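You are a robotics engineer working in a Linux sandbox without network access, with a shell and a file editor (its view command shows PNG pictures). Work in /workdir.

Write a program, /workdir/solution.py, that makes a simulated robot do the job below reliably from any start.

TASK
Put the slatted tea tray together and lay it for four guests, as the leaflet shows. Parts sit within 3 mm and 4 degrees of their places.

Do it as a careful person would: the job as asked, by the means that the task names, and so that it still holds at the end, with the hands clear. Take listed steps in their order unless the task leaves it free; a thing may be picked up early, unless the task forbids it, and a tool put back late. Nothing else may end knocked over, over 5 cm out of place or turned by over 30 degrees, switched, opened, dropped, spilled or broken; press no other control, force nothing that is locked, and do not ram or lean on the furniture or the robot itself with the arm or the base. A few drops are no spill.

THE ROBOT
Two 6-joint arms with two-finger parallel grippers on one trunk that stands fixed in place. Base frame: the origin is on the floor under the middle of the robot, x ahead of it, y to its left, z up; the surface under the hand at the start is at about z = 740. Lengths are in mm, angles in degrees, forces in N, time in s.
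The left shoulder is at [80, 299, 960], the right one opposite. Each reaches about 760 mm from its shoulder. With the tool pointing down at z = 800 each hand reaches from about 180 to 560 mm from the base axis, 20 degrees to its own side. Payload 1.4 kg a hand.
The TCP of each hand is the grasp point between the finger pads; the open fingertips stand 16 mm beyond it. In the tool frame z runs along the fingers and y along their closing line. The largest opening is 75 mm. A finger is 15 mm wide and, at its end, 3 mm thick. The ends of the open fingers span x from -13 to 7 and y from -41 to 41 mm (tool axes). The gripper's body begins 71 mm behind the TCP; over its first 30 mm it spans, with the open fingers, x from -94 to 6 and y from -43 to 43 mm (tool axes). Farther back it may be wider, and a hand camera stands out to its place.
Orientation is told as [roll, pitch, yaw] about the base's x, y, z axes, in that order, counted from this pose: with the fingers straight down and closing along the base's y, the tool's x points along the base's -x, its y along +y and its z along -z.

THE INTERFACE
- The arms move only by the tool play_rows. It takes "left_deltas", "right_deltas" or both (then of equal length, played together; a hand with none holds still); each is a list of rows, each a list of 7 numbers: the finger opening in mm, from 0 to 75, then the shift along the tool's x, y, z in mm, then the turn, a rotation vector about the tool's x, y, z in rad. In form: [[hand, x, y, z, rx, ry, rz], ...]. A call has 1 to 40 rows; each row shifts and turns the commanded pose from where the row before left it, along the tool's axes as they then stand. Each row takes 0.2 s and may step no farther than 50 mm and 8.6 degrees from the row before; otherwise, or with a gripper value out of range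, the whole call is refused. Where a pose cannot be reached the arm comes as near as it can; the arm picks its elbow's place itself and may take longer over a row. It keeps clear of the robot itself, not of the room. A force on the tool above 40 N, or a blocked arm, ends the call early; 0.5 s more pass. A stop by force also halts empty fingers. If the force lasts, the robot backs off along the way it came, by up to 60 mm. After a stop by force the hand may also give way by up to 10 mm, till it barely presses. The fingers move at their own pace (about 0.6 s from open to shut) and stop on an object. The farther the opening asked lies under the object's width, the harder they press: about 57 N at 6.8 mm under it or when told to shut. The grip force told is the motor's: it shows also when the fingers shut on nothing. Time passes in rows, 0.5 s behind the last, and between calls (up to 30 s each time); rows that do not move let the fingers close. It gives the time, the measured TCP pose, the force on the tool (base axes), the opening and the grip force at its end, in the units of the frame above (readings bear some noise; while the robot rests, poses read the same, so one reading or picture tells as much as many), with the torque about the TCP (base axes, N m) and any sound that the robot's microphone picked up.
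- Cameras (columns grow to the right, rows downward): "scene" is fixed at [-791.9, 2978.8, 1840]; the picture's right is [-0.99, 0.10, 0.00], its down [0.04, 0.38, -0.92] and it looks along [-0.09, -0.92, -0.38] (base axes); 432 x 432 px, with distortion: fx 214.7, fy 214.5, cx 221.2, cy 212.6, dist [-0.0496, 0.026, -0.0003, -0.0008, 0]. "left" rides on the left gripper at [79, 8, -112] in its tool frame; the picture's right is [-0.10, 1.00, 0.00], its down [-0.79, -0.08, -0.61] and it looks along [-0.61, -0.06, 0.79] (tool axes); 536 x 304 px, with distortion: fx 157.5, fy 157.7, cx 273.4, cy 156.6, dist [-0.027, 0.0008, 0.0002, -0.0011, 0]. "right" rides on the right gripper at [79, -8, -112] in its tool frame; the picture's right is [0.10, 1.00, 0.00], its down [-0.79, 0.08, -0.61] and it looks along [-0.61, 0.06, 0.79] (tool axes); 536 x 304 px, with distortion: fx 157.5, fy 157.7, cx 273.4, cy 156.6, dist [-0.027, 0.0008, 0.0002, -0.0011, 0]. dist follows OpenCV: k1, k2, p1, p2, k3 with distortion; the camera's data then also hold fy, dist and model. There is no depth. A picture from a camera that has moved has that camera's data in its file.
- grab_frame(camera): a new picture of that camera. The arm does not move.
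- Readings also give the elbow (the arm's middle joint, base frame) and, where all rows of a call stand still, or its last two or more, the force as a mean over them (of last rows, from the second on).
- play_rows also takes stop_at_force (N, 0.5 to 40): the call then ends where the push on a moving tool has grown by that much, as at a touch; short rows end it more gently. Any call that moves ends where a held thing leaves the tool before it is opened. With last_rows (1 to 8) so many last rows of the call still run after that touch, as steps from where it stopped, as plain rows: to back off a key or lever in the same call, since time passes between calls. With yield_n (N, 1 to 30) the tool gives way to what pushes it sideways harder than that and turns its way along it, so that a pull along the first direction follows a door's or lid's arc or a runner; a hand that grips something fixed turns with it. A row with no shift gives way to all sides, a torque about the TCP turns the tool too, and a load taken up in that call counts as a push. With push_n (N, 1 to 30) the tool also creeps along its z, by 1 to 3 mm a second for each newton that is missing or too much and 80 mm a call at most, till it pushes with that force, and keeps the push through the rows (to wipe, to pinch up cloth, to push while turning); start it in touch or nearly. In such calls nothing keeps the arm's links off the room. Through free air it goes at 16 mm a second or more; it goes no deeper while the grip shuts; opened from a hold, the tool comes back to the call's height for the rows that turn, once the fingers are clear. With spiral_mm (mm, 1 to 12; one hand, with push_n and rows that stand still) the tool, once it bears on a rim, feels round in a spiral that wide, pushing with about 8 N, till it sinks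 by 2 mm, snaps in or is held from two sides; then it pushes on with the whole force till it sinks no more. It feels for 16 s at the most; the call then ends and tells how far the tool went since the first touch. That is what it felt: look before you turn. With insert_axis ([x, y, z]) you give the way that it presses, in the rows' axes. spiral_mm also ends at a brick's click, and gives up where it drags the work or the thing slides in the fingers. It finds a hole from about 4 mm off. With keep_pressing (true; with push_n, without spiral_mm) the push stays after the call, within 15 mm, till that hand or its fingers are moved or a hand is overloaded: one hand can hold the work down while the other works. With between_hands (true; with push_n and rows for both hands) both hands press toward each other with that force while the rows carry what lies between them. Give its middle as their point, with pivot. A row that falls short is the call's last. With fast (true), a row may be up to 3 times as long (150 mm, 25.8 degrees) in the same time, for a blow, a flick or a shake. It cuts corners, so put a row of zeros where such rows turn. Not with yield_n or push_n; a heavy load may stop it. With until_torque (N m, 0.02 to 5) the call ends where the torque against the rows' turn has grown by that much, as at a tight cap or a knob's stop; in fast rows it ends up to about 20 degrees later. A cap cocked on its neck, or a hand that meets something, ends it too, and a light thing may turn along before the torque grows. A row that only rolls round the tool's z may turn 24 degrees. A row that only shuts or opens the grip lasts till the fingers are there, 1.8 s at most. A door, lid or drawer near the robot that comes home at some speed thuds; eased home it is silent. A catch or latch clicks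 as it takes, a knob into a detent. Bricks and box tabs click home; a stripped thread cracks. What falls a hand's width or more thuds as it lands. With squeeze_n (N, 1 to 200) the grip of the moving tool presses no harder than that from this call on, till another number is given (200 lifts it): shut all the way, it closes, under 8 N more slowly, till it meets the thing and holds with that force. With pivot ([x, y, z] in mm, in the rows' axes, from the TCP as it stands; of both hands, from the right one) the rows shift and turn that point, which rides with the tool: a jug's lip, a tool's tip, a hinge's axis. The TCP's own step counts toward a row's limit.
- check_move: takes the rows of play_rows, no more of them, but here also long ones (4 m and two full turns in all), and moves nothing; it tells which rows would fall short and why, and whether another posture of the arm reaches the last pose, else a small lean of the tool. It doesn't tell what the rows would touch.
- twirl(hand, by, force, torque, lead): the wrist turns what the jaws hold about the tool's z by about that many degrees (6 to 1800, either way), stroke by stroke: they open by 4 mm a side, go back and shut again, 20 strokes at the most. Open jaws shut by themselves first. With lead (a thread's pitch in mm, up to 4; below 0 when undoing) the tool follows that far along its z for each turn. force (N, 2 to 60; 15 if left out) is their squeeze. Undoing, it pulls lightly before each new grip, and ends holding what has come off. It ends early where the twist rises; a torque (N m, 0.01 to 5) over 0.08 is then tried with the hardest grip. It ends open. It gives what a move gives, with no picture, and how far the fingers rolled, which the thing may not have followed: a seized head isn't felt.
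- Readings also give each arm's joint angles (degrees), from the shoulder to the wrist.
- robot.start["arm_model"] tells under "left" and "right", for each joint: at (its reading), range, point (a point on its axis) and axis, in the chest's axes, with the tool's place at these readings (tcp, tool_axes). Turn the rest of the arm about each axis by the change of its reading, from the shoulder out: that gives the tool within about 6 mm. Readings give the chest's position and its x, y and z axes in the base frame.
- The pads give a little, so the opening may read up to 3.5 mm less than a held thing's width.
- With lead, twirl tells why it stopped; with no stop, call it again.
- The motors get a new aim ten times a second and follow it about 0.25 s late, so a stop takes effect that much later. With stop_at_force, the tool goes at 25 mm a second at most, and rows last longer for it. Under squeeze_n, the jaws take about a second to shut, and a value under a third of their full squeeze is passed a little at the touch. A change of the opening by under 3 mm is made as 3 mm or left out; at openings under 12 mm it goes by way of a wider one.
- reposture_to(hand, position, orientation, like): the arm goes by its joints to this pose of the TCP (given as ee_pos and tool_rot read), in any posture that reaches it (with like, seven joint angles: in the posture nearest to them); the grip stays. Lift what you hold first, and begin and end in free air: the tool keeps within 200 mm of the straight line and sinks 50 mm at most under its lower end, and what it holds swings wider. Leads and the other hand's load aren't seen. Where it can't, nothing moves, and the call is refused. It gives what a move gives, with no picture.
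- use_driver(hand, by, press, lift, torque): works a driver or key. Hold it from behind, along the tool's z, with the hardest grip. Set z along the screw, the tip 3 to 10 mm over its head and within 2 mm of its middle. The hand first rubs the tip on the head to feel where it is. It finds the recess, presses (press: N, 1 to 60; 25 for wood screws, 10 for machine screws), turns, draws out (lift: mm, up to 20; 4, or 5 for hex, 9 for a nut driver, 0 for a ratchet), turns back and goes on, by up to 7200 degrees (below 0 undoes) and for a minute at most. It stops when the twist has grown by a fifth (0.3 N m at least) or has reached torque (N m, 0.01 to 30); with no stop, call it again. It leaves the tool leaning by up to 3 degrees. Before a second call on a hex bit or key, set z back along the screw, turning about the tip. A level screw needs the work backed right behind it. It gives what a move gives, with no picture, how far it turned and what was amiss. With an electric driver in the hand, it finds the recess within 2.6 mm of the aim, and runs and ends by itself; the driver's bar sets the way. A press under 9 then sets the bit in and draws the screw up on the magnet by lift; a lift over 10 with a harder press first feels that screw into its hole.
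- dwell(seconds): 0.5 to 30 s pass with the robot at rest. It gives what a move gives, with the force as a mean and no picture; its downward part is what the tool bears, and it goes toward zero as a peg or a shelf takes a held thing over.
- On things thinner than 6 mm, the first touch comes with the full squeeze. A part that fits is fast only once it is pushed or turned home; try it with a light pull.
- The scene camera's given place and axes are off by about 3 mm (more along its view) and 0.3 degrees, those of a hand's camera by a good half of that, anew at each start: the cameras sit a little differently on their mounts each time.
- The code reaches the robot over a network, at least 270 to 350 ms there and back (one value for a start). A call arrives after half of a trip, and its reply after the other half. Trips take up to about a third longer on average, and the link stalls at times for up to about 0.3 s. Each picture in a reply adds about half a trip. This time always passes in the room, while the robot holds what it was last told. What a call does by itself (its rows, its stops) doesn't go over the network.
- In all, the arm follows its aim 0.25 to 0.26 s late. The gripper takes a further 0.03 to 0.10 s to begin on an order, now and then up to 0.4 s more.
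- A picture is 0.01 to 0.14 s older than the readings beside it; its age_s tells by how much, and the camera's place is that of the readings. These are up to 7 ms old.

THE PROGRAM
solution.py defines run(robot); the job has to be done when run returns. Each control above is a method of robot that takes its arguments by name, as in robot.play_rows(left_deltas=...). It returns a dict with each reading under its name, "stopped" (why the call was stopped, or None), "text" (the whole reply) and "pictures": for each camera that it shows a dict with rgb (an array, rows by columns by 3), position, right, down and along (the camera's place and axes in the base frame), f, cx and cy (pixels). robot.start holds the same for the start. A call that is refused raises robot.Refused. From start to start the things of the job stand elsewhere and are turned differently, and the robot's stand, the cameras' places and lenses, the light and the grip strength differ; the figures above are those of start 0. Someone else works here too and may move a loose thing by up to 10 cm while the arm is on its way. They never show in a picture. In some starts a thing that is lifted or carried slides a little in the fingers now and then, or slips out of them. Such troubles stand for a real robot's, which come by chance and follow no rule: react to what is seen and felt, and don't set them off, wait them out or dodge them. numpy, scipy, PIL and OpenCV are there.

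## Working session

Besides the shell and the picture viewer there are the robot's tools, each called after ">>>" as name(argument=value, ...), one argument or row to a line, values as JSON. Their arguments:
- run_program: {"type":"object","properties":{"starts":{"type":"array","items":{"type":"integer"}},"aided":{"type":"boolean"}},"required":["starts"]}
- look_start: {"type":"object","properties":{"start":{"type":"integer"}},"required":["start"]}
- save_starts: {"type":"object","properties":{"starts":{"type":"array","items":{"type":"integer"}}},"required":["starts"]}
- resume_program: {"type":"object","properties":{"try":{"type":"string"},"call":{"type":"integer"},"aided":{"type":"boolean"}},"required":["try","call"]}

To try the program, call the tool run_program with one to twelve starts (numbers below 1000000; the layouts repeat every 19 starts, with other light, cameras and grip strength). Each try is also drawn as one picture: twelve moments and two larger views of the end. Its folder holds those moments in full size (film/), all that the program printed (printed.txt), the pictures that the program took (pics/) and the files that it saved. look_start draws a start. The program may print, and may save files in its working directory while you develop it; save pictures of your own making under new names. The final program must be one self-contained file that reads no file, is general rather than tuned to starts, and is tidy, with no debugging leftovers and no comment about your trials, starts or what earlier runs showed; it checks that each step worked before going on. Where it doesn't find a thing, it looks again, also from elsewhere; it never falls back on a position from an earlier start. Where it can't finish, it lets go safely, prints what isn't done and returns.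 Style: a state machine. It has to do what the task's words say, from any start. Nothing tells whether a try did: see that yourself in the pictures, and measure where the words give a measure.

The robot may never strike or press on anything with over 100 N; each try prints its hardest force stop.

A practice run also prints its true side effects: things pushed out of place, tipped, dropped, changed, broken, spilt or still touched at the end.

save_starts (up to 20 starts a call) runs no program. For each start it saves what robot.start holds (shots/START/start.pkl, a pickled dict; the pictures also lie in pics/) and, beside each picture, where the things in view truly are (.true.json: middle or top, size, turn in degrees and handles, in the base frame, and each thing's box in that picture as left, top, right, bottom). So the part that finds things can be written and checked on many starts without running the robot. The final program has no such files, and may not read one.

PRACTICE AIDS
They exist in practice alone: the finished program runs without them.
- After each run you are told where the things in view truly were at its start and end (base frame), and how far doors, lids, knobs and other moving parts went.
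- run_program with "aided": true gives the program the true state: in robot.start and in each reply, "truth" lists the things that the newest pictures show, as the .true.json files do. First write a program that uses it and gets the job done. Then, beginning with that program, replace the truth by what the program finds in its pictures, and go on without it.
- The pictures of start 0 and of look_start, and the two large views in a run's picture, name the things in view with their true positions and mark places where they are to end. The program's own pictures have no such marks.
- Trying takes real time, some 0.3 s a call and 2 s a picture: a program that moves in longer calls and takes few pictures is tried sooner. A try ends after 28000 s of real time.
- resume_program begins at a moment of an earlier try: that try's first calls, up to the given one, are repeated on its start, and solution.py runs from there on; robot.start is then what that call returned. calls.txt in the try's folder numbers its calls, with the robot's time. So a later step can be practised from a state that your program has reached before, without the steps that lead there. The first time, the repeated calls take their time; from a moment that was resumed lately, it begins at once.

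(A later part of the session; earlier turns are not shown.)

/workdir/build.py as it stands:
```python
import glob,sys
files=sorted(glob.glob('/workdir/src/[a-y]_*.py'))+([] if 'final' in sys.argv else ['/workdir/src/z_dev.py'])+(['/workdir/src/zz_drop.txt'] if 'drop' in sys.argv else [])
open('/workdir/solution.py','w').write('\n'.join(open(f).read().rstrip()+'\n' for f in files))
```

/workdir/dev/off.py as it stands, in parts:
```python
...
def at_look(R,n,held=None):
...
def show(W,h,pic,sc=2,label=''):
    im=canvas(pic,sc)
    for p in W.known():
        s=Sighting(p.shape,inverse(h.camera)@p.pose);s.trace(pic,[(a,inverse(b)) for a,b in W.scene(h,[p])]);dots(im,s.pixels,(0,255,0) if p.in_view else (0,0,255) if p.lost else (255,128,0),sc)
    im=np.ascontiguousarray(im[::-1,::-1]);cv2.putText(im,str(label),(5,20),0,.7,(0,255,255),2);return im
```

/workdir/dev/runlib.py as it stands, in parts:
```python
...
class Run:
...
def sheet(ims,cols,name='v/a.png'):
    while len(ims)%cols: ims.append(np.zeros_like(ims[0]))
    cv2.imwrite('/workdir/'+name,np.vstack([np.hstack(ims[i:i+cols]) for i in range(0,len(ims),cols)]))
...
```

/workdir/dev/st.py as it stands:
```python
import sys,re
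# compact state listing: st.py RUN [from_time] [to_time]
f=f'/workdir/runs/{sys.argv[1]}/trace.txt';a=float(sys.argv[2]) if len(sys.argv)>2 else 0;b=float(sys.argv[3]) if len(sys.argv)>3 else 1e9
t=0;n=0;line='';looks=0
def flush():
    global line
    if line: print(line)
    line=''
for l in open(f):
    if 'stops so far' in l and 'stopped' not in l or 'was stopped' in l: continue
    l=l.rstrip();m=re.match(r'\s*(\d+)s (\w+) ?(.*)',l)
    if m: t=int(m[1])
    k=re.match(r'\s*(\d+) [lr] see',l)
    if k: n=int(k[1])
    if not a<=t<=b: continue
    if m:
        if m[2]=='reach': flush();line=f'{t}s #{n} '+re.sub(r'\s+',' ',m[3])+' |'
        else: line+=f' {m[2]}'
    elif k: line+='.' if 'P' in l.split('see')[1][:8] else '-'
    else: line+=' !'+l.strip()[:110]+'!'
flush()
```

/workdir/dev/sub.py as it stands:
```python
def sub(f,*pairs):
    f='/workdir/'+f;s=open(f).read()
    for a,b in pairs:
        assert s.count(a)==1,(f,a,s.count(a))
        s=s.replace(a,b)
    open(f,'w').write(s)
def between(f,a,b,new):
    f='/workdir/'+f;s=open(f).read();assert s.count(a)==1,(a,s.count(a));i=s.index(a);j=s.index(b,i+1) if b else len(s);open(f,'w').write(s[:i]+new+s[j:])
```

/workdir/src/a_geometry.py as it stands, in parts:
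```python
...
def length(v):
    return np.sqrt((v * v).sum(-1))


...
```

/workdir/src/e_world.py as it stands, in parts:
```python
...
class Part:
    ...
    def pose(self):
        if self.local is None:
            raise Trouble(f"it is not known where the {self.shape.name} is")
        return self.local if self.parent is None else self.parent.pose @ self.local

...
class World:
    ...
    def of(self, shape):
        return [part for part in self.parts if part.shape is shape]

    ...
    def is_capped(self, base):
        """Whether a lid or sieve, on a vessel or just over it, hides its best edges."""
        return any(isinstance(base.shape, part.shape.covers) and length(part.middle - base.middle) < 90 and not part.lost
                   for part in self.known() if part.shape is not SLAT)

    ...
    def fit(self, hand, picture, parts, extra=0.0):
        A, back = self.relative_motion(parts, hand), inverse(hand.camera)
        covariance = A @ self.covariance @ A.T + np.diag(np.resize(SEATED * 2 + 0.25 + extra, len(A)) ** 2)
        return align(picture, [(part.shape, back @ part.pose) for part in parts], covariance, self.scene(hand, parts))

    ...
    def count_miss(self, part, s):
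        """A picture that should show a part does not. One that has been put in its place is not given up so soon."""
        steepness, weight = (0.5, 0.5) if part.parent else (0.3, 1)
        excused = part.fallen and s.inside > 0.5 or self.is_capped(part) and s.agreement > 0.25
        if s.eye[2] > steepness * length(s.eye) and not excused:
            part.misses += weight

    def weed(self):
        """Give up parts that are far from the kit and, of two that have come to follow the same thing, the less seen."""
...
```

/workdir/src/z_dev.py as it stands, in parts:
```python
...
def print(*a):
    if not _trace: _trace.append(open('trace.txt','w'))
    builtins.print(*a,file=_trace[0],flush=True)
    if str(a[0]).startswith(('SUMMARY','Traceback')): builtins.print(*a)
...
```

```bash
cd /workdir/dev; cat > t9.py <<'E'
from off import *
ims=[]
for run,ns in (('029_start117',(899,906,912,919,925,931,940)),('029_start113',(1127,1130,1137,1149,1156))):
  R=Run(run)
  for n in ns:
    W,h,pic=at_look(R,n);p=min([c for c in W.of(CUP) if c.local is not None],key=lambda c:length(c.middle-h.pose[:3,3]))
    s,=W.fit(h,pic,[p]);print(n,'agr %.2f sup %.2f in %.2f out %.2f share %.2f amount %.0f steep %.2f top %.2f'%(s.agreement,s.support,s.inside,s.outside,s.share,s.amount,s.eye[2]/length(s.eye),(s.eye[2]-32)/length(s.eye)))
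    if n in(899,912,1130,1149): ims.append(show(W,h,pic,4,n)[350:850,700:1450])
sheet(ims,2)
E
python3 t9.py
```

```text
899 agr 0.49 sup 0.23 in 0.49 out 0.00 share 0.81 amount 53 steep 0.34 top 0.13
906 agr 0.31 sup 0.13 in 0.50 out 0.03 share 0.82 amount 51 steep 0.31 top 0.10
912 agr 0.37 sup 0.12 in 0.40 out 0.05 share 0.83 amount 50 steep 0.30 top 0.09
919 agr 0.31 sup 0.05 in 0.54 out 0.03 share 0.82 amount 50 steep 0.30 top 0.10
925 agr 0.41 sup 0.16 in 0.54 out 0.00 share 0.81 amount 52 steep 0.34 top 0.14
931 agr 0.36 sup 0.17 in 0.47 out 0.02 share 0.83 amount 50 steep 0.28 top 0.07
940 agr 0.28 sup 0.07 in 0.57 out 0.30 share 0.83 amount 50 steep 0.25 top 0.04
1127 agr 0.26 sup 0.12 in 0.68 out 0.54 share 0.82 amount 50 steep 0.29 top 0.08
1130 agr 0.46 sup 0.33 in 0.95 out 0.51 share 0.82 amount 50 steep 0.29 top 0.08
1137 agr 0.37 sup 0.08 in 0.50 out 0.35 share 0.82 amount 51 steep 0.31 top 0.09
1149 agr 0.29 sup 0.07 in 0.69 out 0.37 share 0.82 amount 51 steep 0.32 top 0.11
1156 agr 0.30 sup 0.08 in 0.47 out 0.35 share 0.83 amount 50 steep 0.28 top 0.07
```

View /workdir/v/a.png

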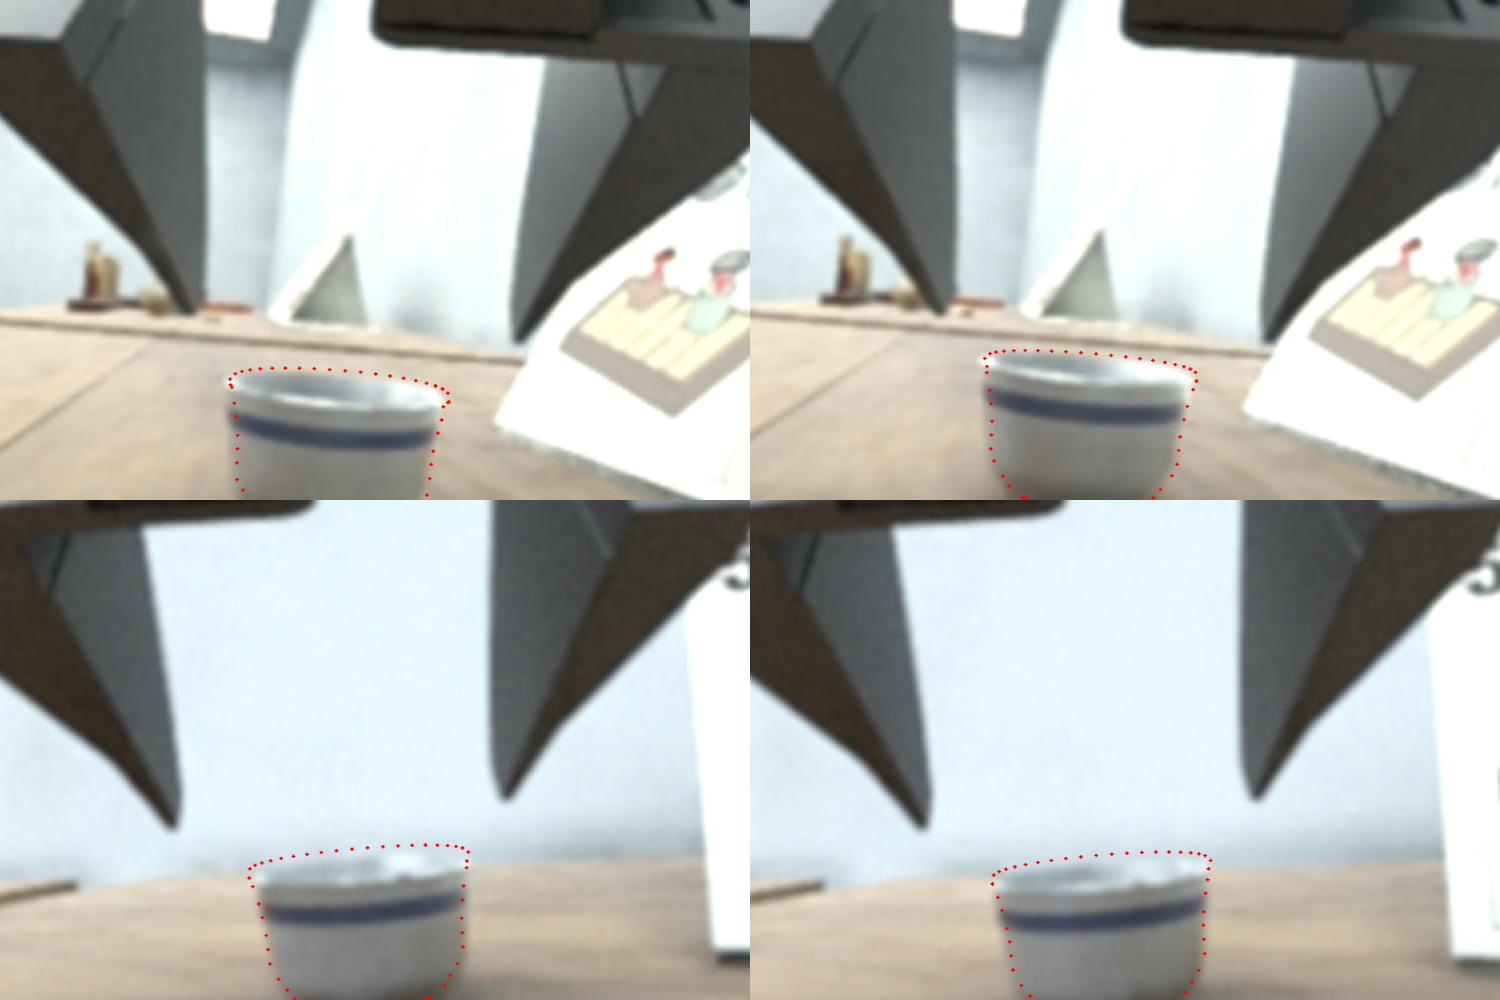

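```bash
cd /workdir; cat > /tmp/e.py <<'E'
import sys; sys.path.insert(0,'/workdir/dev')
from sub import *
between('src/e_world.py',"    def count_miss(","    def weed(",'''    def count_miss(self, part, s):
        """A picture that should show a part does not. Outlines are faint in flat views, and a part that has been put in
        its place is not given up at once."""
        steepness = s.eye[2] / length(s.eye)
        faint = s.inside > (0.5 if part.fallen else 0.35 if steepness < 0.42 else 1) or self.is_capped(part) and s.agreement > 0.25
        if steepness > (0.5 if part.parent else 0.3) and not faint:
            part.misses += 0.5 if part.parent else 1

''')
E
python3 /tmp/e.py; python3 build.py
```

```text
(no output)
```

>>> run_program(
  starts=[113,116,138,117,157,159,161,163,165,167,169,171],
  aided=true,
)

```text
start 113: the program ran to its end; ended at 1289 s after 844 calls; force stops 0; side effects: none; picture: runs/030_start113/film.png
truly, at the start (base frame, mm): drip pan middle [438.0, 601.0, 752.0], turned 178.0 degrees; slat middle [316.0, 18.0, 746.0], turned 4.0 degrees; slat middle [387.0, 71.0, 746.0], turned -2.0 degrees; slat middle [451.0, 67.0, 746.0], turned 12.0 degrees; slat middle [521.0, 86.0, 746.0], turned -1.0 degrees; slat middle [601.0, 156.0, 746.0], turned -2.0 degrees; slat middle [681.0, 2.0, 746.0], turned -20.0 degrees; clay teapot middle [432.0, 872.0, 768.0], turned 176.0 degrees; clay teapot lid middle [401.0, 767.0, 754.0], turned 119.0 degrees; tea pitcher middle [373.0, -137.0, 773.0], turned -28.0 degrees; tea sieve middle [495.0, -146.0, 753.0], turned -13.0 degrees; tasting cup middle [671.0, 670.0, 756.0], turned -177.0 degrees; tasting cup middle [571.0, 397.0, 756.0], turned -86.0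 degrees; tasting cup middle [573.0, 472.0, 756.0], turned 21.0 degrees; tea tray frame middle [420.0, 350.0, 764.0], turned -90.0 degrees
truly, at the end (base frame, mm): drip pan middle [421.0, 350.0, 760.0], turned -90.0 degrees; slat middle [419.0, 450.0, 782.0], turned 90.0 degrees; slat middle [421.0, 410.0, 782.0], turned 90.0 degrees; slat middle [421.0, 370.0, 782.0], turned 90.0 degrees; slat middle [419.0, 330.0, 782.0], turned 90.0 degrees; slat middle [420.0, 290.0, 782.0], turned 90.0 degrees; slat middle [420.0, 250.0, 782.0], turned -90.0 degrees; clay teapot middle [456.0, 408.0, 816.0], turned -90.0 degrees; clay teapot lid middle [457.0, 410.0, 851.0], turned 123.0 degrees; tea pitcher middle [454.0, 291.0, 821.0], turned 92.0 degrees; tea sieve middle [455.0, 291.0, 853.0], turned -128.0 degrees; tasting cup middle [372.0, 257.0, 804.0], turned -54.0 degrees; tasting cup middle [373.0, 444.0, 804.0], turned 48.0 degrees; tasting cup middle [372.0, 380.0, 804.0], turned -149.0 degrees; tasting cup middle [373.0, 318.0, 804.0], turned 13.0 degrees; tea tray frame middle [420.0, 350.0, 764.0], turned -90.0 degrees
SUMMARY troubles 0 states 183 [('pitcher', 2), ('cup 4', 2)] undone []

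start 116: the program ran to its end; ended at 1291 s after 831 calls; force stops 0; side effects: none; picture: runs/030_start116/film.png
truly, at the start (base frame, mm): drip pan middle [357.0, 591.0, 752.0], turned 5.0 degrees; slat middle [243.0, 313.0, 746.0], turned 3.0 degrees; slat middle [292.0, 78.0, 746.0], turned -15.0 degrees; slat middle [402.0, 83.0, 746.0], turned -6.0 degrees; slat middle [462.0, 94.0, 746.0], turned 1.0 degrees; slat middle [526.0, 107.0, 746.0], turned -6.0 degrees; slat middle [583.0, 84.0, 746.0], turned 1.0 degrees; clay teapot middle [462.0, 853.0, 768.0], turned -55.0 degrees; clay teapot lid middle [547.0, 677.0, 754.0], turned -93.0 degrees; tea pitcher middle [472.0, -67.0, 773.0], turned -78.0 degrees; tea sieve middle [312.0, -89.0, 753.0], turned 176.0 degrees; tasting cup middle [565.0, 609.0, 756.0], turned -2.0 degrees; tasting cup middle [571.0, 290.0, 756.0], turned 39.0 degrees; tasting cup middle [559.0, 412.0, 756.0], turned -119.0 degrees; tasting cup middle [647.0, 12.0, 756.0], turned 113.0 degrees; tea tray frame middle [370.0, 350.0, 764.0], turned -90.0 degrees
truly, at the end (base frame, mm): drip pan middle [370.0, 351.0, 760.0], turned 90.0 degrees; slat middle [371.0, 251.0, 782.0], turned 90.0 degrees; slat middle [370.0, 450.0, 782.0], turned 90.0 degrees; slat middle [370.0, 411.0, 782.0], turned 90.0 degrees; slat middle [370.0, 370.0, 782.0], turned 90.0 degrees; slat middle [369.0, 330.0, 782.0], turned 90.0 degrees; slat middle [370.0, 291.0, 782.0], turned 90.0 degrees; clay teapot middle [405.0, 409.0, 816.0], turned -90.0 degrees; clay teapot lid middle [405.0, 411.0, 851.0], turned 137.0 degrees; tea pitcher middle [405.0, 289.0, 821.0], turned 92.0 degrees; tea sieve middle [405.0, 289.0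, 853.0], turned -164.0 degrees; tasting cup middle [323.0, 320.0, 804.0], turned -81.0 degrees; tasting cup middle [322.0, 381.0, 804.0], turned 38.0 degrees; tasting cup middle [322.0, 442.0, 804.0], turned -132.0 degrees; tasting cup middle [324.0, 257.0, 804.0], turned -5.0 degrees; tea tray frame middle [370.0, 350.0, 764.0], turned -90.0 degrees
SUMMARY troubles 0 states 193 [('cup 3', 2)] undone []

start 138: the program ran to its end; ended at 1151 s after 757 calls; force stops 0; side effects: none; picture: runs/030_start138/film.png
truly, at the start (base frame, mm): drip pan middle [382.0, 601.0, 752.0], turned 0.0 degrees; slat middle [260.0, 108.0, 746.0], turned 15.0 degrees; slat middle [344.0, 53.0, 746.0], turned 169.0 degrees; slat middle [408.0, 20.0, 746.0], turned -179.0 degrees; slat middle [471.0, 106.0, 746.0], turned -1.0 degrees; slat middle [525.0, 91.0, 746.0], turned 1.0 degrees; slat middle [615.0, 12.0, 746.0], turned -25.0 degrees; clay teapot middle [388.0, 793.0, 768.0], turned -15.0 degrees; clay teapot lid middle [285.0, 768.0, 754.0], turned -4.0 degrees; tea pitcher middle [486.0, -49.0, 773.0], turned 67.0 degrees; tea sieve middle [427.0, -156.0, 753.0], turned -174.0 degrees; tasting cup middle [596.0, 521.0, 756.0], turned 88.0 degrees; tasting cup middle [535.0, 404.0, 756.0], turned -154.0 degrees; tasting cup middle [537.0, 309.0, 756.0], turned -78.0 degrees; tasting cup middle [600.0, 232.0, 756.0], turned -113.0 degrees; tea tray frame middle [370.0, 350.0, 764.0], turned -90.0 degrees
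truly, at the end (base frame, mm): drip pan middle [370.0, 351.0, 760.0], turned 90.0 degrees; slat middle [371.0, 451.0, 782.0], turned 90.0 degrees; slat middle [370.0, 411.0, 782.0], turned -90.0 degrees; slat middle [370.0, 331.0, 782.0], turned -90.0 degrees; slat middle [370.0, 371.0, 782.0], turned 90.0 degrees; slat middle [371.0, 291.0, 782.0], turned 90.0 degrees; slat middle [370.0, 251.0, 782.0], turned -90.0 degrees; clay teapot middle [405.0, 411.0, 816.0], turned -89.0 degrees; clay teapot lid middle [405.0, 411.0, 851.0], turned 112.0 degrees; tea pitcher middle [404.0, 290.0, 821.0], turned 91.0 degrees; tea sieve middle [403.0, 290.0, 853.0], turned -172.0 degrees; tasting cup middle [322.0, 257.0, 804.0], turned 138.0 degrees; tasting cup middle [322.0, 382.0, 804.0], turned -152.0 degrees; tasting cup middle [323.0, 443.0, 804.0], turned -138.0 degrees; tasting cup middle [322.0, 320.0, 804.0], turned -111.0 degrees; tea tray frame middle [370.0, 351.0, 764.0], turned -90.0 degrees
SUMMARY troubles 1 states 163 [('drip pan', 2), ('cup 1', 2)] undone []

start 117: the program ran to its end; ended at 1639 s after 1069 calls; force stops 0; side effects: none; picture: runs/030_start117/film.png
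truly, at the start (base frame, mm): drip pan middle [644.0, 195.0, 752.0], turned -52.0 degrees; slat middle [209.0, -121.0, 746.0], turned -52.0 degrees; slat middle [236.0, -198.0, 746.0], turned -44.0 degrees; slat middle [342.0, -176.0, 746.0], turned -47.0 degrees; slat middle [354.0, -240.0, 746.0], turned -49.0 degrees; slat middle [423.0, -276.0, 746.0], turned -47.0 degrees; slat middle [465.0, -411.0, 746.0], turned 32.0 degrees; clay teapot middle [802.0, 307.0, 768.0], turned 14.0 degrees; clay teapot lid middle [694.0, 362.0, 754.0], turned 7.0 degrees; tea pitcher middle [413.0, -466.0, 773.0], turned -47.0 degrees; tea sieve middle [253.0, -379.0, 753.0], turned 44.0 degrees; tasting cup middle [699.0, 1.0, 756.0], turned 34.0 degrees; tasting cup middle [635.0, -73.0, 756.0], turned -37.0 degrees; tasting cup middle [593.0, -151.0, 756.0], turned -35.0 degrees; tasting cup middle [531.0, -193.0, 756.0], turned -120.0 degrees; tea tray frame middle [474.0, 21.0, 764.0], turned -135.0 degrees
truly, at the end (base frame, mm): drip pan middle [473.0, 22.0, 760.0], turned 45.0 degrees; slat middle [403.0, -50.0, 782.0], turned -135.0 degrees; slat middle [545.0, 90.0, 782.0], turned 45.0 degrees; slat middle [517.0, 63.0, 782.0], turned 45.0 degrees; slat middle [488.0, 35.0, 782.0], turned 45.0 degrees; slat middle [459.0, 6.0, 782.0], turned -135.0 degrees; slat middle [432.0, -22.0, 782.0], turned 45.0 degrees; clay teapot middle [539.0, 38.0, 816.0], turned -135.0 degrees; clay teapot lid middle [539.0, 39.0, 851.0], turned -6.0 degrees; tea pitcher middle [455.0, -47.0, 821.0], turned 45.0 degrees; tea sieve middle [455.0, -47.0, 853.0], turned -73.0 degrees; tasting cup middle [375.0, -11.0, 804.0], turned 67.0 degrees; tasting cup middle [418.0, 31.0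, 804.0], turned 47.0 degrees; tasting cup middle [462.0, 77.0, 804.0], turned 19.0 degrees; tasting cup middle [505.0, 120.0, 804.0], turned 33.0 degrees
SUMMARY troubles 2 states 224 [('drip pan', 2), ('slat 1', 2), ('slat 5', 2), ('cup 2', 2)] undone []

start 157: the program ran to its end; ended at 908 s after 625 calls; force stops 0; side effects: none; picture: runs/030_start157/film.png
truly, at the start (base frame, mm): drip pan middle [382.0, 601.0, 752.0], turned 0.0 degrees; slat middle [260.0, 108.0, 746.0], turned 15.0 degrees; slat middle [344.0, 53.0, 746.0], turned 169.0 degrees; slat middle [408.0, 20.0, 746.0], turned -179.0 degrees; slat middle [471.0, 106.0, 746.0], turned -1.0 degrees; slat middle [525.0, 91.0, 746.0], turned 1.0 degrees; slat middle [615.0, 12.0, 746.0], turned -25.0 degrees; clay teapot middle [388.0, 793.0, 768.0], turned -15.0 degrees; clay teapot lid middle [285.0, 768.0, 754.0], turned -4.0 degrees; tea pitcher middle [486.0, -49.0, 773.0], turned 67.0 degrees; tea sieve middle [427.0, -156.0, 753.0], turned -174.0 degrees; tasting cup middle [596.0, 521.0, 756.0], turned 88.0 degrees; tasting cup middle [535.0, 404.0, 756.0], turned -154.0 degrees; tasting cup middle [537.0, 309.0, 756.0], turned -78.0 degrees; tea tray frame middle [370.0, 350.0, 764.0], turned -90.0 degrees
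truly, at the end (base frame, mm): drip pan middle [369.0, 351.0, 760.0], turned 90.0 degrees; slat middle [370.0, 410.0, 782.0], turned 90.0 degrees; slat middle [371.0, 450.0, 782.0], turned -90.0 degrees; slat middle [370.0, 331.0, 782.0], turned -90.0 degrees; slat middle [370.0, 371.0, 782.0], turned 90.0 degrees; slat middle [371.0, 291.0, 782.0], turned 90.0 degrees; slat middle [371.0, 251.0, 782.0], turned -90.0 degrees; clay teapot middle [404.0, 410.0, 816.0], turned -89.0 degrees; clay teapot lid middle [404.0, 410.0, 851.0], turned 119.0 degrees; tea pitcher middle [405.0, 291.0, 821.0], turned 89.0 degrees; tea sieve middle [405.0, 291.0, 853.0], turned 177.0 degrees; tasting cup middle [324.0, 258.0, 804.0], turned 138.0 degrees; tasting cup middle [323.0, 444.0, 804.0], turned 168.0 degrees; tasting cup middle [323.0, 382.0, 804.0], turned -48.0 degrees; tasting cup middle [322.0, 321.0, 804.0], turned -107.0 degrees; tea tray frame middle [370.0, 351.0, 764.0], turned -90.0 degrees
SUMMARY troubles 0 states 142 [] undone []

start 159: the program ran to its end; ended at 1413 s after 968 calls; force stops 0; side effects: none; picture: runs/030_start159/film.png
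truly, at the start (base frame, mm): drip pan middle [377.0, 614.0, 752.0], turned -16.0 degrees; slat middle [285.0, 77.0, 746.0], turned 1.0 degrees; slat middle [357.0, 78.0, 746.0], turned 0.0 degrees; slat middle [409.0, 61.0, 746.0], turned 4.0 degrees; slat middle [472.0, 103.0, 746.0], turned 3.0 degrees; slat middle [531.0, 122.0, 746.0], turned -1.0 degrees; slat middle [659.0, 32.0, 746.0], turned 67.0 degrees; clay teapot middle [458.0, 823.0, 768.0], turned 138.0 degrees; clay teapot lid middle [295.0, 817.0, 754.0], turned -4.0 degrees; tea pitcher middle [476.0, -135.0, 773.0], turned 58.0 degrees; tea sieve middle [323.0, -75.0, 753.0], turned 21.0 degrees; tasting cup middle [497.0, 470.0, 756.0], turned -91.0 degrees; tasting cup middle [562.0, 380.0, 756.0], turned 155.0 degrees; tasting cup middle [564.0, 551.0, 756.0], turned 150.0 degrees; tasting cup middle [566.0, 293.0, 756.0], turned 148.0 degrees; tea tray frame middle [370.0, 350.0, 764.0], turned -90.0 degrees
truly, at the end (base frame, mm): drip pan middle [370.0, 349.0, 760.0], turned 90.0 degrees; slat middle [369.0, 449.0, 782.0], turned 90.0 degrees; slat middle [370.0, 370.0, 782.0], turned 90.0 degrees; slat middle [371.0, 330.0, 782.0], turned 91.0 degrees; slat middle [371.0, 410.0, 782.0], turned 90.0 degrees; slat middle [370.0, 290.0, 782.0], turned 90.0 degrees; slat middle [371.0, 250.0, 782.0], turned 90.0 degrees; clay teapot middle [404.0, 409.0, 816.0], turned -88.0 degrees; clay teapot lid middle [402.0, 410.0, 851.0], turned -4.0 degrees; tea pitcher middle [405.0, 288.0, 821.0], turned 92.0 degrees; tea sieve middle [405.0, 287.0, 853.0], turned 63.0 degrees; tasting cup middle [324.0, 318.0, 804.0], turned 8.0 degrees; tasting cup middle [322.0, 443.0, 804.0], turned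 -95.0 degrees; tasting cup middle [324.0, 256.0, 804.0], turned -159.0 degrees; tasting cup middle [322.0, 380.0, 804.0], turned -1.0 degrees; tea tray frame middle [370.0, 350.0, 764.0], turned -90.0 degrees
SUMMARY troubles 1 states 183 [('slat 6', 2), ('cup 1', 2), ('cup 4', 2)] undone []

start 161: the program ran to its end; ended at 764 s after 480 calls; force stops 0; side effects: none; picture: runs/030_start161/film.png
truly, at the start (base frame, mm): drip pan middle [416.0, 614.0, 752.0], turned -5.0 degrees; slat middle [332.0, 116.0, 746.0], turned -9.0 degrees; slat middle [394.0, 86.0, 746.0], turned 1.0 degrees; slat middle [449.0, 118.0, 746.0], turned -4.0 degrees; slat middle [512.0, 88.0, 746.0], turned 5.0 degrees; slat middle [571.0, 105.0, 746.0], turned -2.0 degrees; slat middle [654.0, 59.0, 746.0], turned -10.0 degrees; clay teapot middle [535.0, 779.0, 768.0], turned 47.0 degrees; clay teapot lid middle [369.0, 786.0, 754.0], turned 151.0 degrees; tea pitcher middle [382.0, -199.0, 773.0], turned -89.0 degrees; tea sieve middle [354.0, -56.0, 753.0], turned 117.0 degrees; tasting cup middle [618.0, 531.0, 756.0], turned 151.0 degrees; tasting cup middle [556.0, 438.0, 756.0], turned -106.0 degrees; tasting cup middle [665.0, 318.0, 756.0], turned -96.0 degrees; tasting cup middle [590.0, 350.0, 756.0], turned -89.0 degrees; tea tray frame middle [420.0, 350.0, 764.0], turned -90.0 degrees
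truly, at the end (base frame, mm): slat middle [693.0, 99.0, 746.0], turned -7.0 degrees; clay teapot middle [535.0, 779.0, 768.0], turned 47.0 degrees; tea pitcher middle [382.0, -199.0, 773.0], turned -89.0 degrees; tasting cup middle [618.0, 531.0, 756.0], turned 151.0 degrees; tasting cup middle [556.0, 438.0, 756.0], turned -106.0 degrees; tasting cup middle [665.0, 318.0, 756.0], turned -96.0 degrees; tasting cup middle [590.0, 350.0, 756.0], turned -89.0 degrees; tea tray frame middle [420.0, 351.0, 764.0], turned -90.0 degrees; jasmine middle [475.0, -690.0, 758.0], turned -65.0 degrees; oolong middle [405.0, -775.0, 758.0], turned -90.0 degrees
SUMMARY troubles 1 states 101 [('slat 5', 4), ('slat 6', 0), ('pitcher', 0), ('teapot', 0), ('sieve', 0), ('lid', 0), ('cup 1', 0), ('cup 2', 0), ('cup 3', 0), ('cup 4', 0)] undone ['slat 6', 'pitcher', 'teapot', 'sieve', 'lid', 'cup 1', 'cup 2', 'cup 3', 'cup 4']

start 163: the program ran to its end; ended at 1041 s after 687 calls; force stops 0; side effects: none; picture: runs/030_start163/film.png
truly, at the start (base frame, mm): drip pan middle [361.0, -9.0, 752.0], turned 1.0 degrees; slat middle [233.0, -534.0, 746.0], turned -1.0 degrees; slat middle [299.0, -519.0, 746.0], turned 2.0 degrees; slat middle [359.0, -507.0, 746.0], turned -5.0 degrees; slat middle [414.0, -531.0, 746.0], turned -1.0 degrees; slat middle [470.0, -535.0, 746.0], turned 5.0 degrees; slat middle [544.0, -501.0, 746.0], turned -4.0 degrees; clay teapot middle [456.0, 217.0, 768.0], turned -73.0 degrees; clay teapot lid middle [298.0, 162.0, 754.0], turned -74.0 degrees; tea pitcher middle [401.0, -684.0, 773.0], turned 139.0 degrees; tea sieve middle [302.0, -736.0, 753.0], turned -25.0 degrees; tasting cup middle [529.0, -97.0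, 756.0], turned 149.0 degrees; tasting cup middle [473.0, -281.0, 756.0], turned 136.0 degrees; tasting cup middle [517.0, -362.0, 756.0], turned -6.0 degrees; tea tray frame middle [320.0, -250.0, 764.0], turned -90.0 degrees
truly, at the end (base frame, mm): drip pan middle [318.0, -250.0, 760.0], turned 90.0 degrees; slat middle [319.0, -270.0, 782.0], turned 90.0 degrees; slat middle [319.0, -150.0, 782.0], turned 90.0 degrees; slat middle [320.0, -189.0, 782.0], turned 90.0 degrees; slat middle [321.0, -229.0, 782.0], turned 90.0 degrees; slat middle [320.0, -309.0, 782.0], turned 90.0 degrees; slat middle [319.0, -349.0, 782.0], turned 90.0 degrees; clay teapot middle [354.0, -191.0, 816.0], turned -90.0 degrees; tea pitcher middle [355.0, -309.0, 821.0], turned 91.0 degrees; tea sieve middle [356.0, -309.0, 853.0], turned -74.0 degrees; tasting cup middle [272.0, -343.0, 804.0], turned -83.0 degrees; tasting cup middle [272.0, -281.0, 804.0], turned -69.0 degrees; tasting cup middle [274.0, -217.0, 804.0], turned -164.0 degrees; tasting cup middle [273.0, -157.0, 804.0], turned 154.0 degrees; tea tray frame middle [320.0, -249.0, 764.0], turned -90.0 degrees
SUMMARY troubles 0 states 135 [] undone []

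start 165: the program ran to its end; ended at 867 s after 574 calls; force stops 0; side effects: none; picture: runs/030_start165/film.png
truly, at the start (base frame, mm): drip pan middle [328.0, 12.0, 752.0], turned -3.0 degrees; slat middle [220.0, -518.0, 746.0], turned -6.0 degrees; slat middle [288.0, -524.0, 746.0], turned -4.0 degrees; slat middle [348.0, -491.0, 746.0], turned -2.0 degrees; slat middle [409.0, -482.0, 746.0], turned 9.0 degrees; slat middle [492.0, -503.0, 746.0], turned -10.0 degrees; slat middle [602.0, -597.0, 746.0], turned 5.0 degrees; clay teapot middle [505.0, 196.0, 768.0], turned -100.0 degrees; clay teapot lid middle [242.0, 150.0, 754.0], turned 149.0 degrees; tea pitcher middle [392.0, -652.0, 773.0], turned -101.0 degrees; tea sieve middle [343.0, -745.0, 753.0], turned -56.0 degrees; tasting cup middle [491.0, -167.0, 756.0], turned -80.0 degrees; tasting cup middle [540.0, -31.0, 756.0], turned -86.0 degrees; tasting cup middle [505.0, -373.0, 756.0], turned -15.0 degrees; tasting cup middle [483.0, -260.0, 756.0], turned 31.0 degrees; tea tray frame middle [320.0, -250.0, 764.0], turned -90.0 degrees
truly, at the end (base frame, mm): drip pan middle [319.0, -249.0, 760.0], turned 90.0 degrees; slat middle [320.0, -151.0, 782.0], turned 90.0 degrees; slat middle [321.0, -190.0, 782.0], turned 90.0 degrees; slat middle [320.0, -230.0, 782.0], turned 90.0 degrees; slat middle [321.0, -270.0, 782.0], turned 90.0 degrees; slat middle [319.0, -310.0, 782.0], turned 90.0 degrees; slat middle [320.0, -350.0, 782.0], turned 90.0 degrees; clay teapot middle [354.0, -191.0, 816.0], turned -88.0 degrees; clay teapot lid middle [354.0, -190.0, 851.0], turned 92.0 degrees; tea pitcher middle [356.0, -310.0, 821.0], turned 90.0 degrees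; tea sieve middle [357.0, -311.0, 853.0], turned -165.0 degrees; tasting cup middle [273.0, -158.0, 804.0], turned -119.0 degrees; tasting cup middle [274.0, -342.0, 804.0], turned -34.0 degrees; tasting cup middle [274.0, -280.0, 804.0], turned 26.0 degrees; tasting cup middle [274.0, -219.0, 804.0], turned 92.0 degrees; tea tray frame middle [320.0, -250.0, 764.0], turned -90.0 degrees
SUMMARY troubles 0 states 139 [] undone []

start 167: the program ran to its end; ended at 1117 s after 781 calls; force stops 0; side effects: none; picture: runs/030_start167/film.png
truly, at the start (base frame, mm): drip pan middle [373.0, 626.0, 752.0], turned -3.0 degrees; slat middle [286.0, 114.0, 746.0], turned 8.0 degrees; slat middle [352.0, 89.0, 746.0], turned 0.0 degrees; slat middle [412.0, 102.0, 746.0], turned -3.0 degrees; slat middle [470.0, 107.0, 746.0], turned 5.0 degrees; slat middle [526.0, 82.0, 746.0], turned 3.0 degrees; slat middle [662.0, 7.0, 746.0], turned -128.0 degrees; clay teapot middle [376.0, 779.0, 768.0], turned -42.0 degrees; clay teapot lid middle [633.0, 619.0, 754.0], turned 2.0 degrees; tea pitcher middle [503.0, -83.0, 773.0], turned 50.0 degrees; tea sieve middle [305.0, -74.0, 753.0], turned -69.0 degrees; tasting cup middle [578.0, 542.0, 756.0], turned -98.0 degrees; tasting cup middle [502.0, 392.0, 756.0], turned -90.0 degrees; tasting cup middle [587.0, 470.0, 756.0], turned 4.0 degrees; tasting cup middle [578.0, 384.0, 756.0], turned 115.0 degrees; tea tray frame middle [370.0, 350.0, 764.0], turned -90.0 degrees
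truly, at the end (base frame, mm): drip pan middle [368.0, 349.0, 760.0], turned 90.0 degrees; slat middle [371.0, 410.0, 782.0], turned 90.0 degrees; slat middle [369.0, 450.0, 782.0], turned 90.0 degrees; slat middle [371.0, 370.0, 782.0], turned 90.0 degrees; slat middle [370.0, 330.0, 782.0], turned 90.0 degrees; slat middle [370.0, 290.0, 782.0], turned 90.0 degrees; slat middle [370.0, 250.0, 782.0], turned -90.0 degrees; clay teapot middle [406.0, 410.0, 816.0], turned -88.0 degrees; clay teapot lid middle [405.0, 411.0, 851.0], turned -174.0 degrees; tea pitcher middle [406.0, 290.0, 821.0], turned 90.0 degrees; tea sieve middle [406.0, 291.0, 853.0], turned -47.0 degrees; tasting cup middle [323.0, 257.0, 804.0], turned -37.0 degrees; tasting cup middle [322.0, 442.0, 804.0], turned -62.0 degrees; tasting cup middle [323.0, 319.0, 804.0], turned -94.0 degrees; tasting cup middle [324.0, 381.0, 804.0], turned -53.0 degrees; tea tray frame middle [370.0, 350.0, 764.0], turned -90.0 degrees
SUMMARY troubles 0 states 149 [('cup 4', 2)] undone []

start 169: the program ran to its end; ended at 960 s after 600 calls; force stops 0; side effects: none; picture: runs/030_start169/film.png
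truly, at the start (base frame, mm): drip pan middle [328.0, 581.0, 752.0], turned -3.0 degrees; slat middle [216.0, 45.0, 746.0], turned 3.0 degrees; slat middle [289.0, 88.0, 746.0], turned 178.0 degrees; slat middle [360.0, 77.0, 746.0], turned -3.0 degrees; slat middle [415.0, 99.0, 746.0], turned 0.0 degrees; slat middle [470.0, 87.0, 746.0], turned 5.0 degrees; slat middle [692.0, 61.0, 746.0], turned -153.0 degrees; clay teapot middle [436.0, 765.0, 768.0], turned -37.0 degrees; clay teapot lid middle [299.0, 806.0, 754.0], turned -168.0 degrees; tea pitcher middle [511.0, -106.0, 773.0], turned -67.0 degrees; tea sieve middle [292.0, -172.0, 753.0], turned -107.0 degrees; tasting cup middle [521.0, 572.0, 756.0], turned 141.0 degrees; tasting cup middle [530.0, 467.0, 756.0], turned 114.0 degrees; tasting cup middle [453.0, 448.0, 756.0], turned -110.0 degrees; tasting cup middle [470.0, 284.0, 756.0], turned -88.0 degrees; tea tray frame middle [320.0, 350.0, 764.0], turned -90.0 degrees
truly, at the end (base frame, mm): drip pan middle [319.0, 352.0, 760.0], turned 90.0 degrees; slat middle [319.0, 292.0, 782.0], turned 90.0 degrees; slat middle [319.0, 451.0, 782.0], turned -90.0 degrees; slat middle [320.0, 412.0, 782.0], turned 90.0 degrees; slat middle [319.0, 372.0, 782.0], turned 90.0 degrees; slat middle [319.0, 332.0, 782.0], turned 90.0 degrees; slat middle [321.0, 252.0, 782.0], turned -90.0 degrees; clay teapot middle [355.0, 412.0, 816.0], turned -90.0 degrees; clay teapot lid middle [354.0, 412.0, 851.0], turned 161.0 degrees; tea pitcher middle [354.0, 292.0, 821.0], turned 89.0 degrees; tea sieve middle [354.0, 292.0, 853.0], turned -126.0 degrees; tasting cup middle [272.0, 257.0, 804.0], turned 111.0 degrees; tasting cup middle [273.0, 319.0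, 804.0], turned 106.0 degrees; tasting cup middle [273.0, 382.0, 804.0], turned -8.0 degrees; tasting cup middle [272.0, 444.0, 804.0], turned -66.0 degrees; tea tray frame middle [320.0, 351.0, 764.0], turned -90.0 degrees
SUMMARY troubles 0 states 154 [] undone []

start 171: the program ran to its end; ended at 1295 s after 833 calls; force stops 0; side effects: none; picture: runs/030_start171/film.png
truly, at the start (base frame, mm): drip pan middle [419.0, 589.0, 752.0], turned 2.0 degrees; slat middle [314.0, 63.0, 746.0], turned 3.0 degrees; slat middle [388.0, 90.0, 746.0], turned -7.0 degrees; slat middle [459.0, 75.0, 746.0], turned -7.0 degrees; slat middle [515.0, 99.0, 746.0], turned 0.0 degrees; slat middle [571.0, 60.0, 746.0], turned -4.0 degrees; slat middle [737.0, 167.0, 746.0], turned 94.0 degrees; clay teapot middle [436.0, 734.0, 768.0], turned -87.0 degrees; clay teapot lid middle [361.0, 767.0, 754.0], turned -117.0 degrees; tea pitcher middle [465.0, -101.0, 773.0], turned 40.0 degrees; tea sieve middle [374.0, -110.0, 753.0], turned -77.0 degrees; tasting cup middle [554.0, 397.0, 756.0], turned 27.0 degrees; tasting cup middle [596.0, 541.0, 756.0], turned -177.0 degrees; tasting cup middle [591.0, 239.0, 756.0], turned 106.0 degrees; tasting cup middle [649.0, 24.0, 756.0], turned -145.0 degrees; tea tray frame middle [420.0, 350.0, 764.0], turned -90.0 degrees
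truly, at the end (base frame, mm): drip pan middle [421.0, 350.0, 760.0], turned 90.0 degrees; slat middle [419.0, 450.0, 782.0], turned 90.0 degrees; slat middle [419.0, 410.0, 782.0], turned 90.0 degrees; slat middle [419.0, 370.0, 782.0], turned 90.0 degrees; slat middle [419.0, 330.0, 782.0], turned 90.0 degrees; slat middle [419.0, 290.0, 782.0], turned -90.0 degrees; slat middle [419.0, 251.0, 782.0], turned 90.0 degrees; clay teapot middle [455.0, 410.0, 816.0], turned -91.0 degrees; clay teapot lid middle [454.0, 412.0, 851.0], turned -156.0 degrees; tea pitcher middle [454.0, 290.0, 821.0], turned 91.0 degrees; tea sieve middle [454.0, 289.0, 853.0], turned 153.0 degrees; tasting cup middle [372.0, 380.0, 804.0], turned 49.0 degrees; tasting cup middle [372.0, 320.0, 804.0], turned 131.0 degrees; tasting cup middle [374.0, 445.0, 804.0], turned -62.0 degrees; tasting cup middle [374.0, 257.0, 804.0], turned 103.0 degrees; tea tray frame middle [420.0, 350.0, 764.0], turned -90.0 degrees
SUMMARY troubles 0 states 170 [('pitcher', 2), ('cup 3', 2)] undone []
```

```bash
cd /workdir; (cd dev; python3 fin.py 030); python3 dev/st.py 030_start161 | cut -c1-330 | tail -22
```

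```text
030_start113 rip pan 1.0 slat 1.0 teapot 1.4 lid 2.0 pitcher 1.4/2 sieve 1.0 cup 1.4
030_start116 rip pan 1.0 slat 1.4 teapot 0.0 lid 1.0 pitcher 1.0/2 sieve 1.0 cup 1.4
030_start117 rip pan 2.0 slat 1.7 teapot 1.1 lid 1.8 pitcher 0.4 sieve 0.4 cup 1.9
030_start138 rip pan 0.0 slat 1.0 teapot 1.0/1 lid 0.0 pitcher 1.4/1 sieve 2.2 cup 1.4
030_start157 rip pan 1.0 slat 1.4 teapot 1.0/1 lid 1.4 pitcher 0.0/1 sieve 0.0 cup 1.4
030_start159 rip pan 1.0 slat 1.4/1 teapot 1.0/2 lid 3.0!! pitcher 2.0/2 sieve 3.0!! cup 1.4
030_start161 no inspect
030_start163 rip pan 2.2 slat 1.4 teapot 1.4 lid 1.4 pitcher 0.0/1 sieve 1.0 cup 1.4
030_start165 rip pan 1.4 slat 1.0 teapot 1.0/2 lid 1.0 pitcher 1.0 sieve 2.2 cup 1.4
030_start167 rip pan 2.2 slat 1.0 teapot 1.4/2 lid 1.0 pitcher 1.0 sieve 1.4 cup 1.4
030_start169 rip pan 1.4 slat 1.4 teapot 2.0 lid 1.4 pitcher 1.4/1 sieve 1.4 cup 1.4
030_start171 rip pan 1.0 slat 1.4 teapot 1.0/1 lid 2.2 pitcher 1.0/1 sieve 1.4 cup 2.2
 survey----------
44s #21 drip pan left fam 0 at [409.1 610.4 740. ] lean 0 tilt 0 to ('drip pan', array([411.5, 348.4])) |. grasp.. carry.. set_down..... check..
90s #50 slat 1 left fam 0 at [323.7 115.3 740. ] lean 0 tilt 0 to ('slat 1', array([412.9, 448.2])) |. grasp.. carry.. set_down....... check...
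148s #88 slat 2 left fam 0 at [440.7 117.1 739.9] lean 0 tilt 0 to ('slat 2', array([412.7, 408.9])) |. grasp..... carry.. set_down..... check...
208s #129 slat 3 left fam 0 at [385.7 85.2 740.1] lean 0 tilt 0 to ('slat 3', array([413. , 368.9])) |. grasp.. carry.. set_down.... feel_in...... feel_in.... check...
288s #180 slat 4 left fam 0 at [503.1 86.8 739.9] lean 0 tilt 0 to ('slat 4', array([412.8, 329.4])) |. grasp... carry.. set_down....... check...
348s #221 slat 5 left fam 0 at [561.7 102.7 739.9] lean 0 tilt 10 to ('slat 5', array([412.9, 289. ])) |. grasp..... carry.. set_down....... feel_in..... feel_in.... check...
446s #287 slat 5 left fam 0 at [413.2 288.7 782.4] lean 4 tilt 4 to ('slat 5', array([413.2, 288.7])) |. grasp.. carry.. set_down... feel_in. check...
486s #315 slat 5 left fam 0 at [413. 288.9 782.4] lean 4 tilt 4 to ('slat 5', array([413. , 288.9])) |. grasp.. carry.. set_down....... feel_in..... check...
554s #364 slat 5 left fam 0 at [413.2 288.8 782.5] lean 4 tilt 4 to ('slat 5', array([413.2, 288.8])) |. grasp.. carry.. set_down.. feel_in. check...
595s #389 slat 6 right fam 2 at [644.2 55.9 739.6] lean 1 tilt 45 to ('table', array([515., 105.])) |. grasp. !grasp: the slat is not where it was! recover. !no way to take the slat to its place! search----- !no way to take the slat to its place! search----- !no way to take the slat to its place! search----- !no way to take the 
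```

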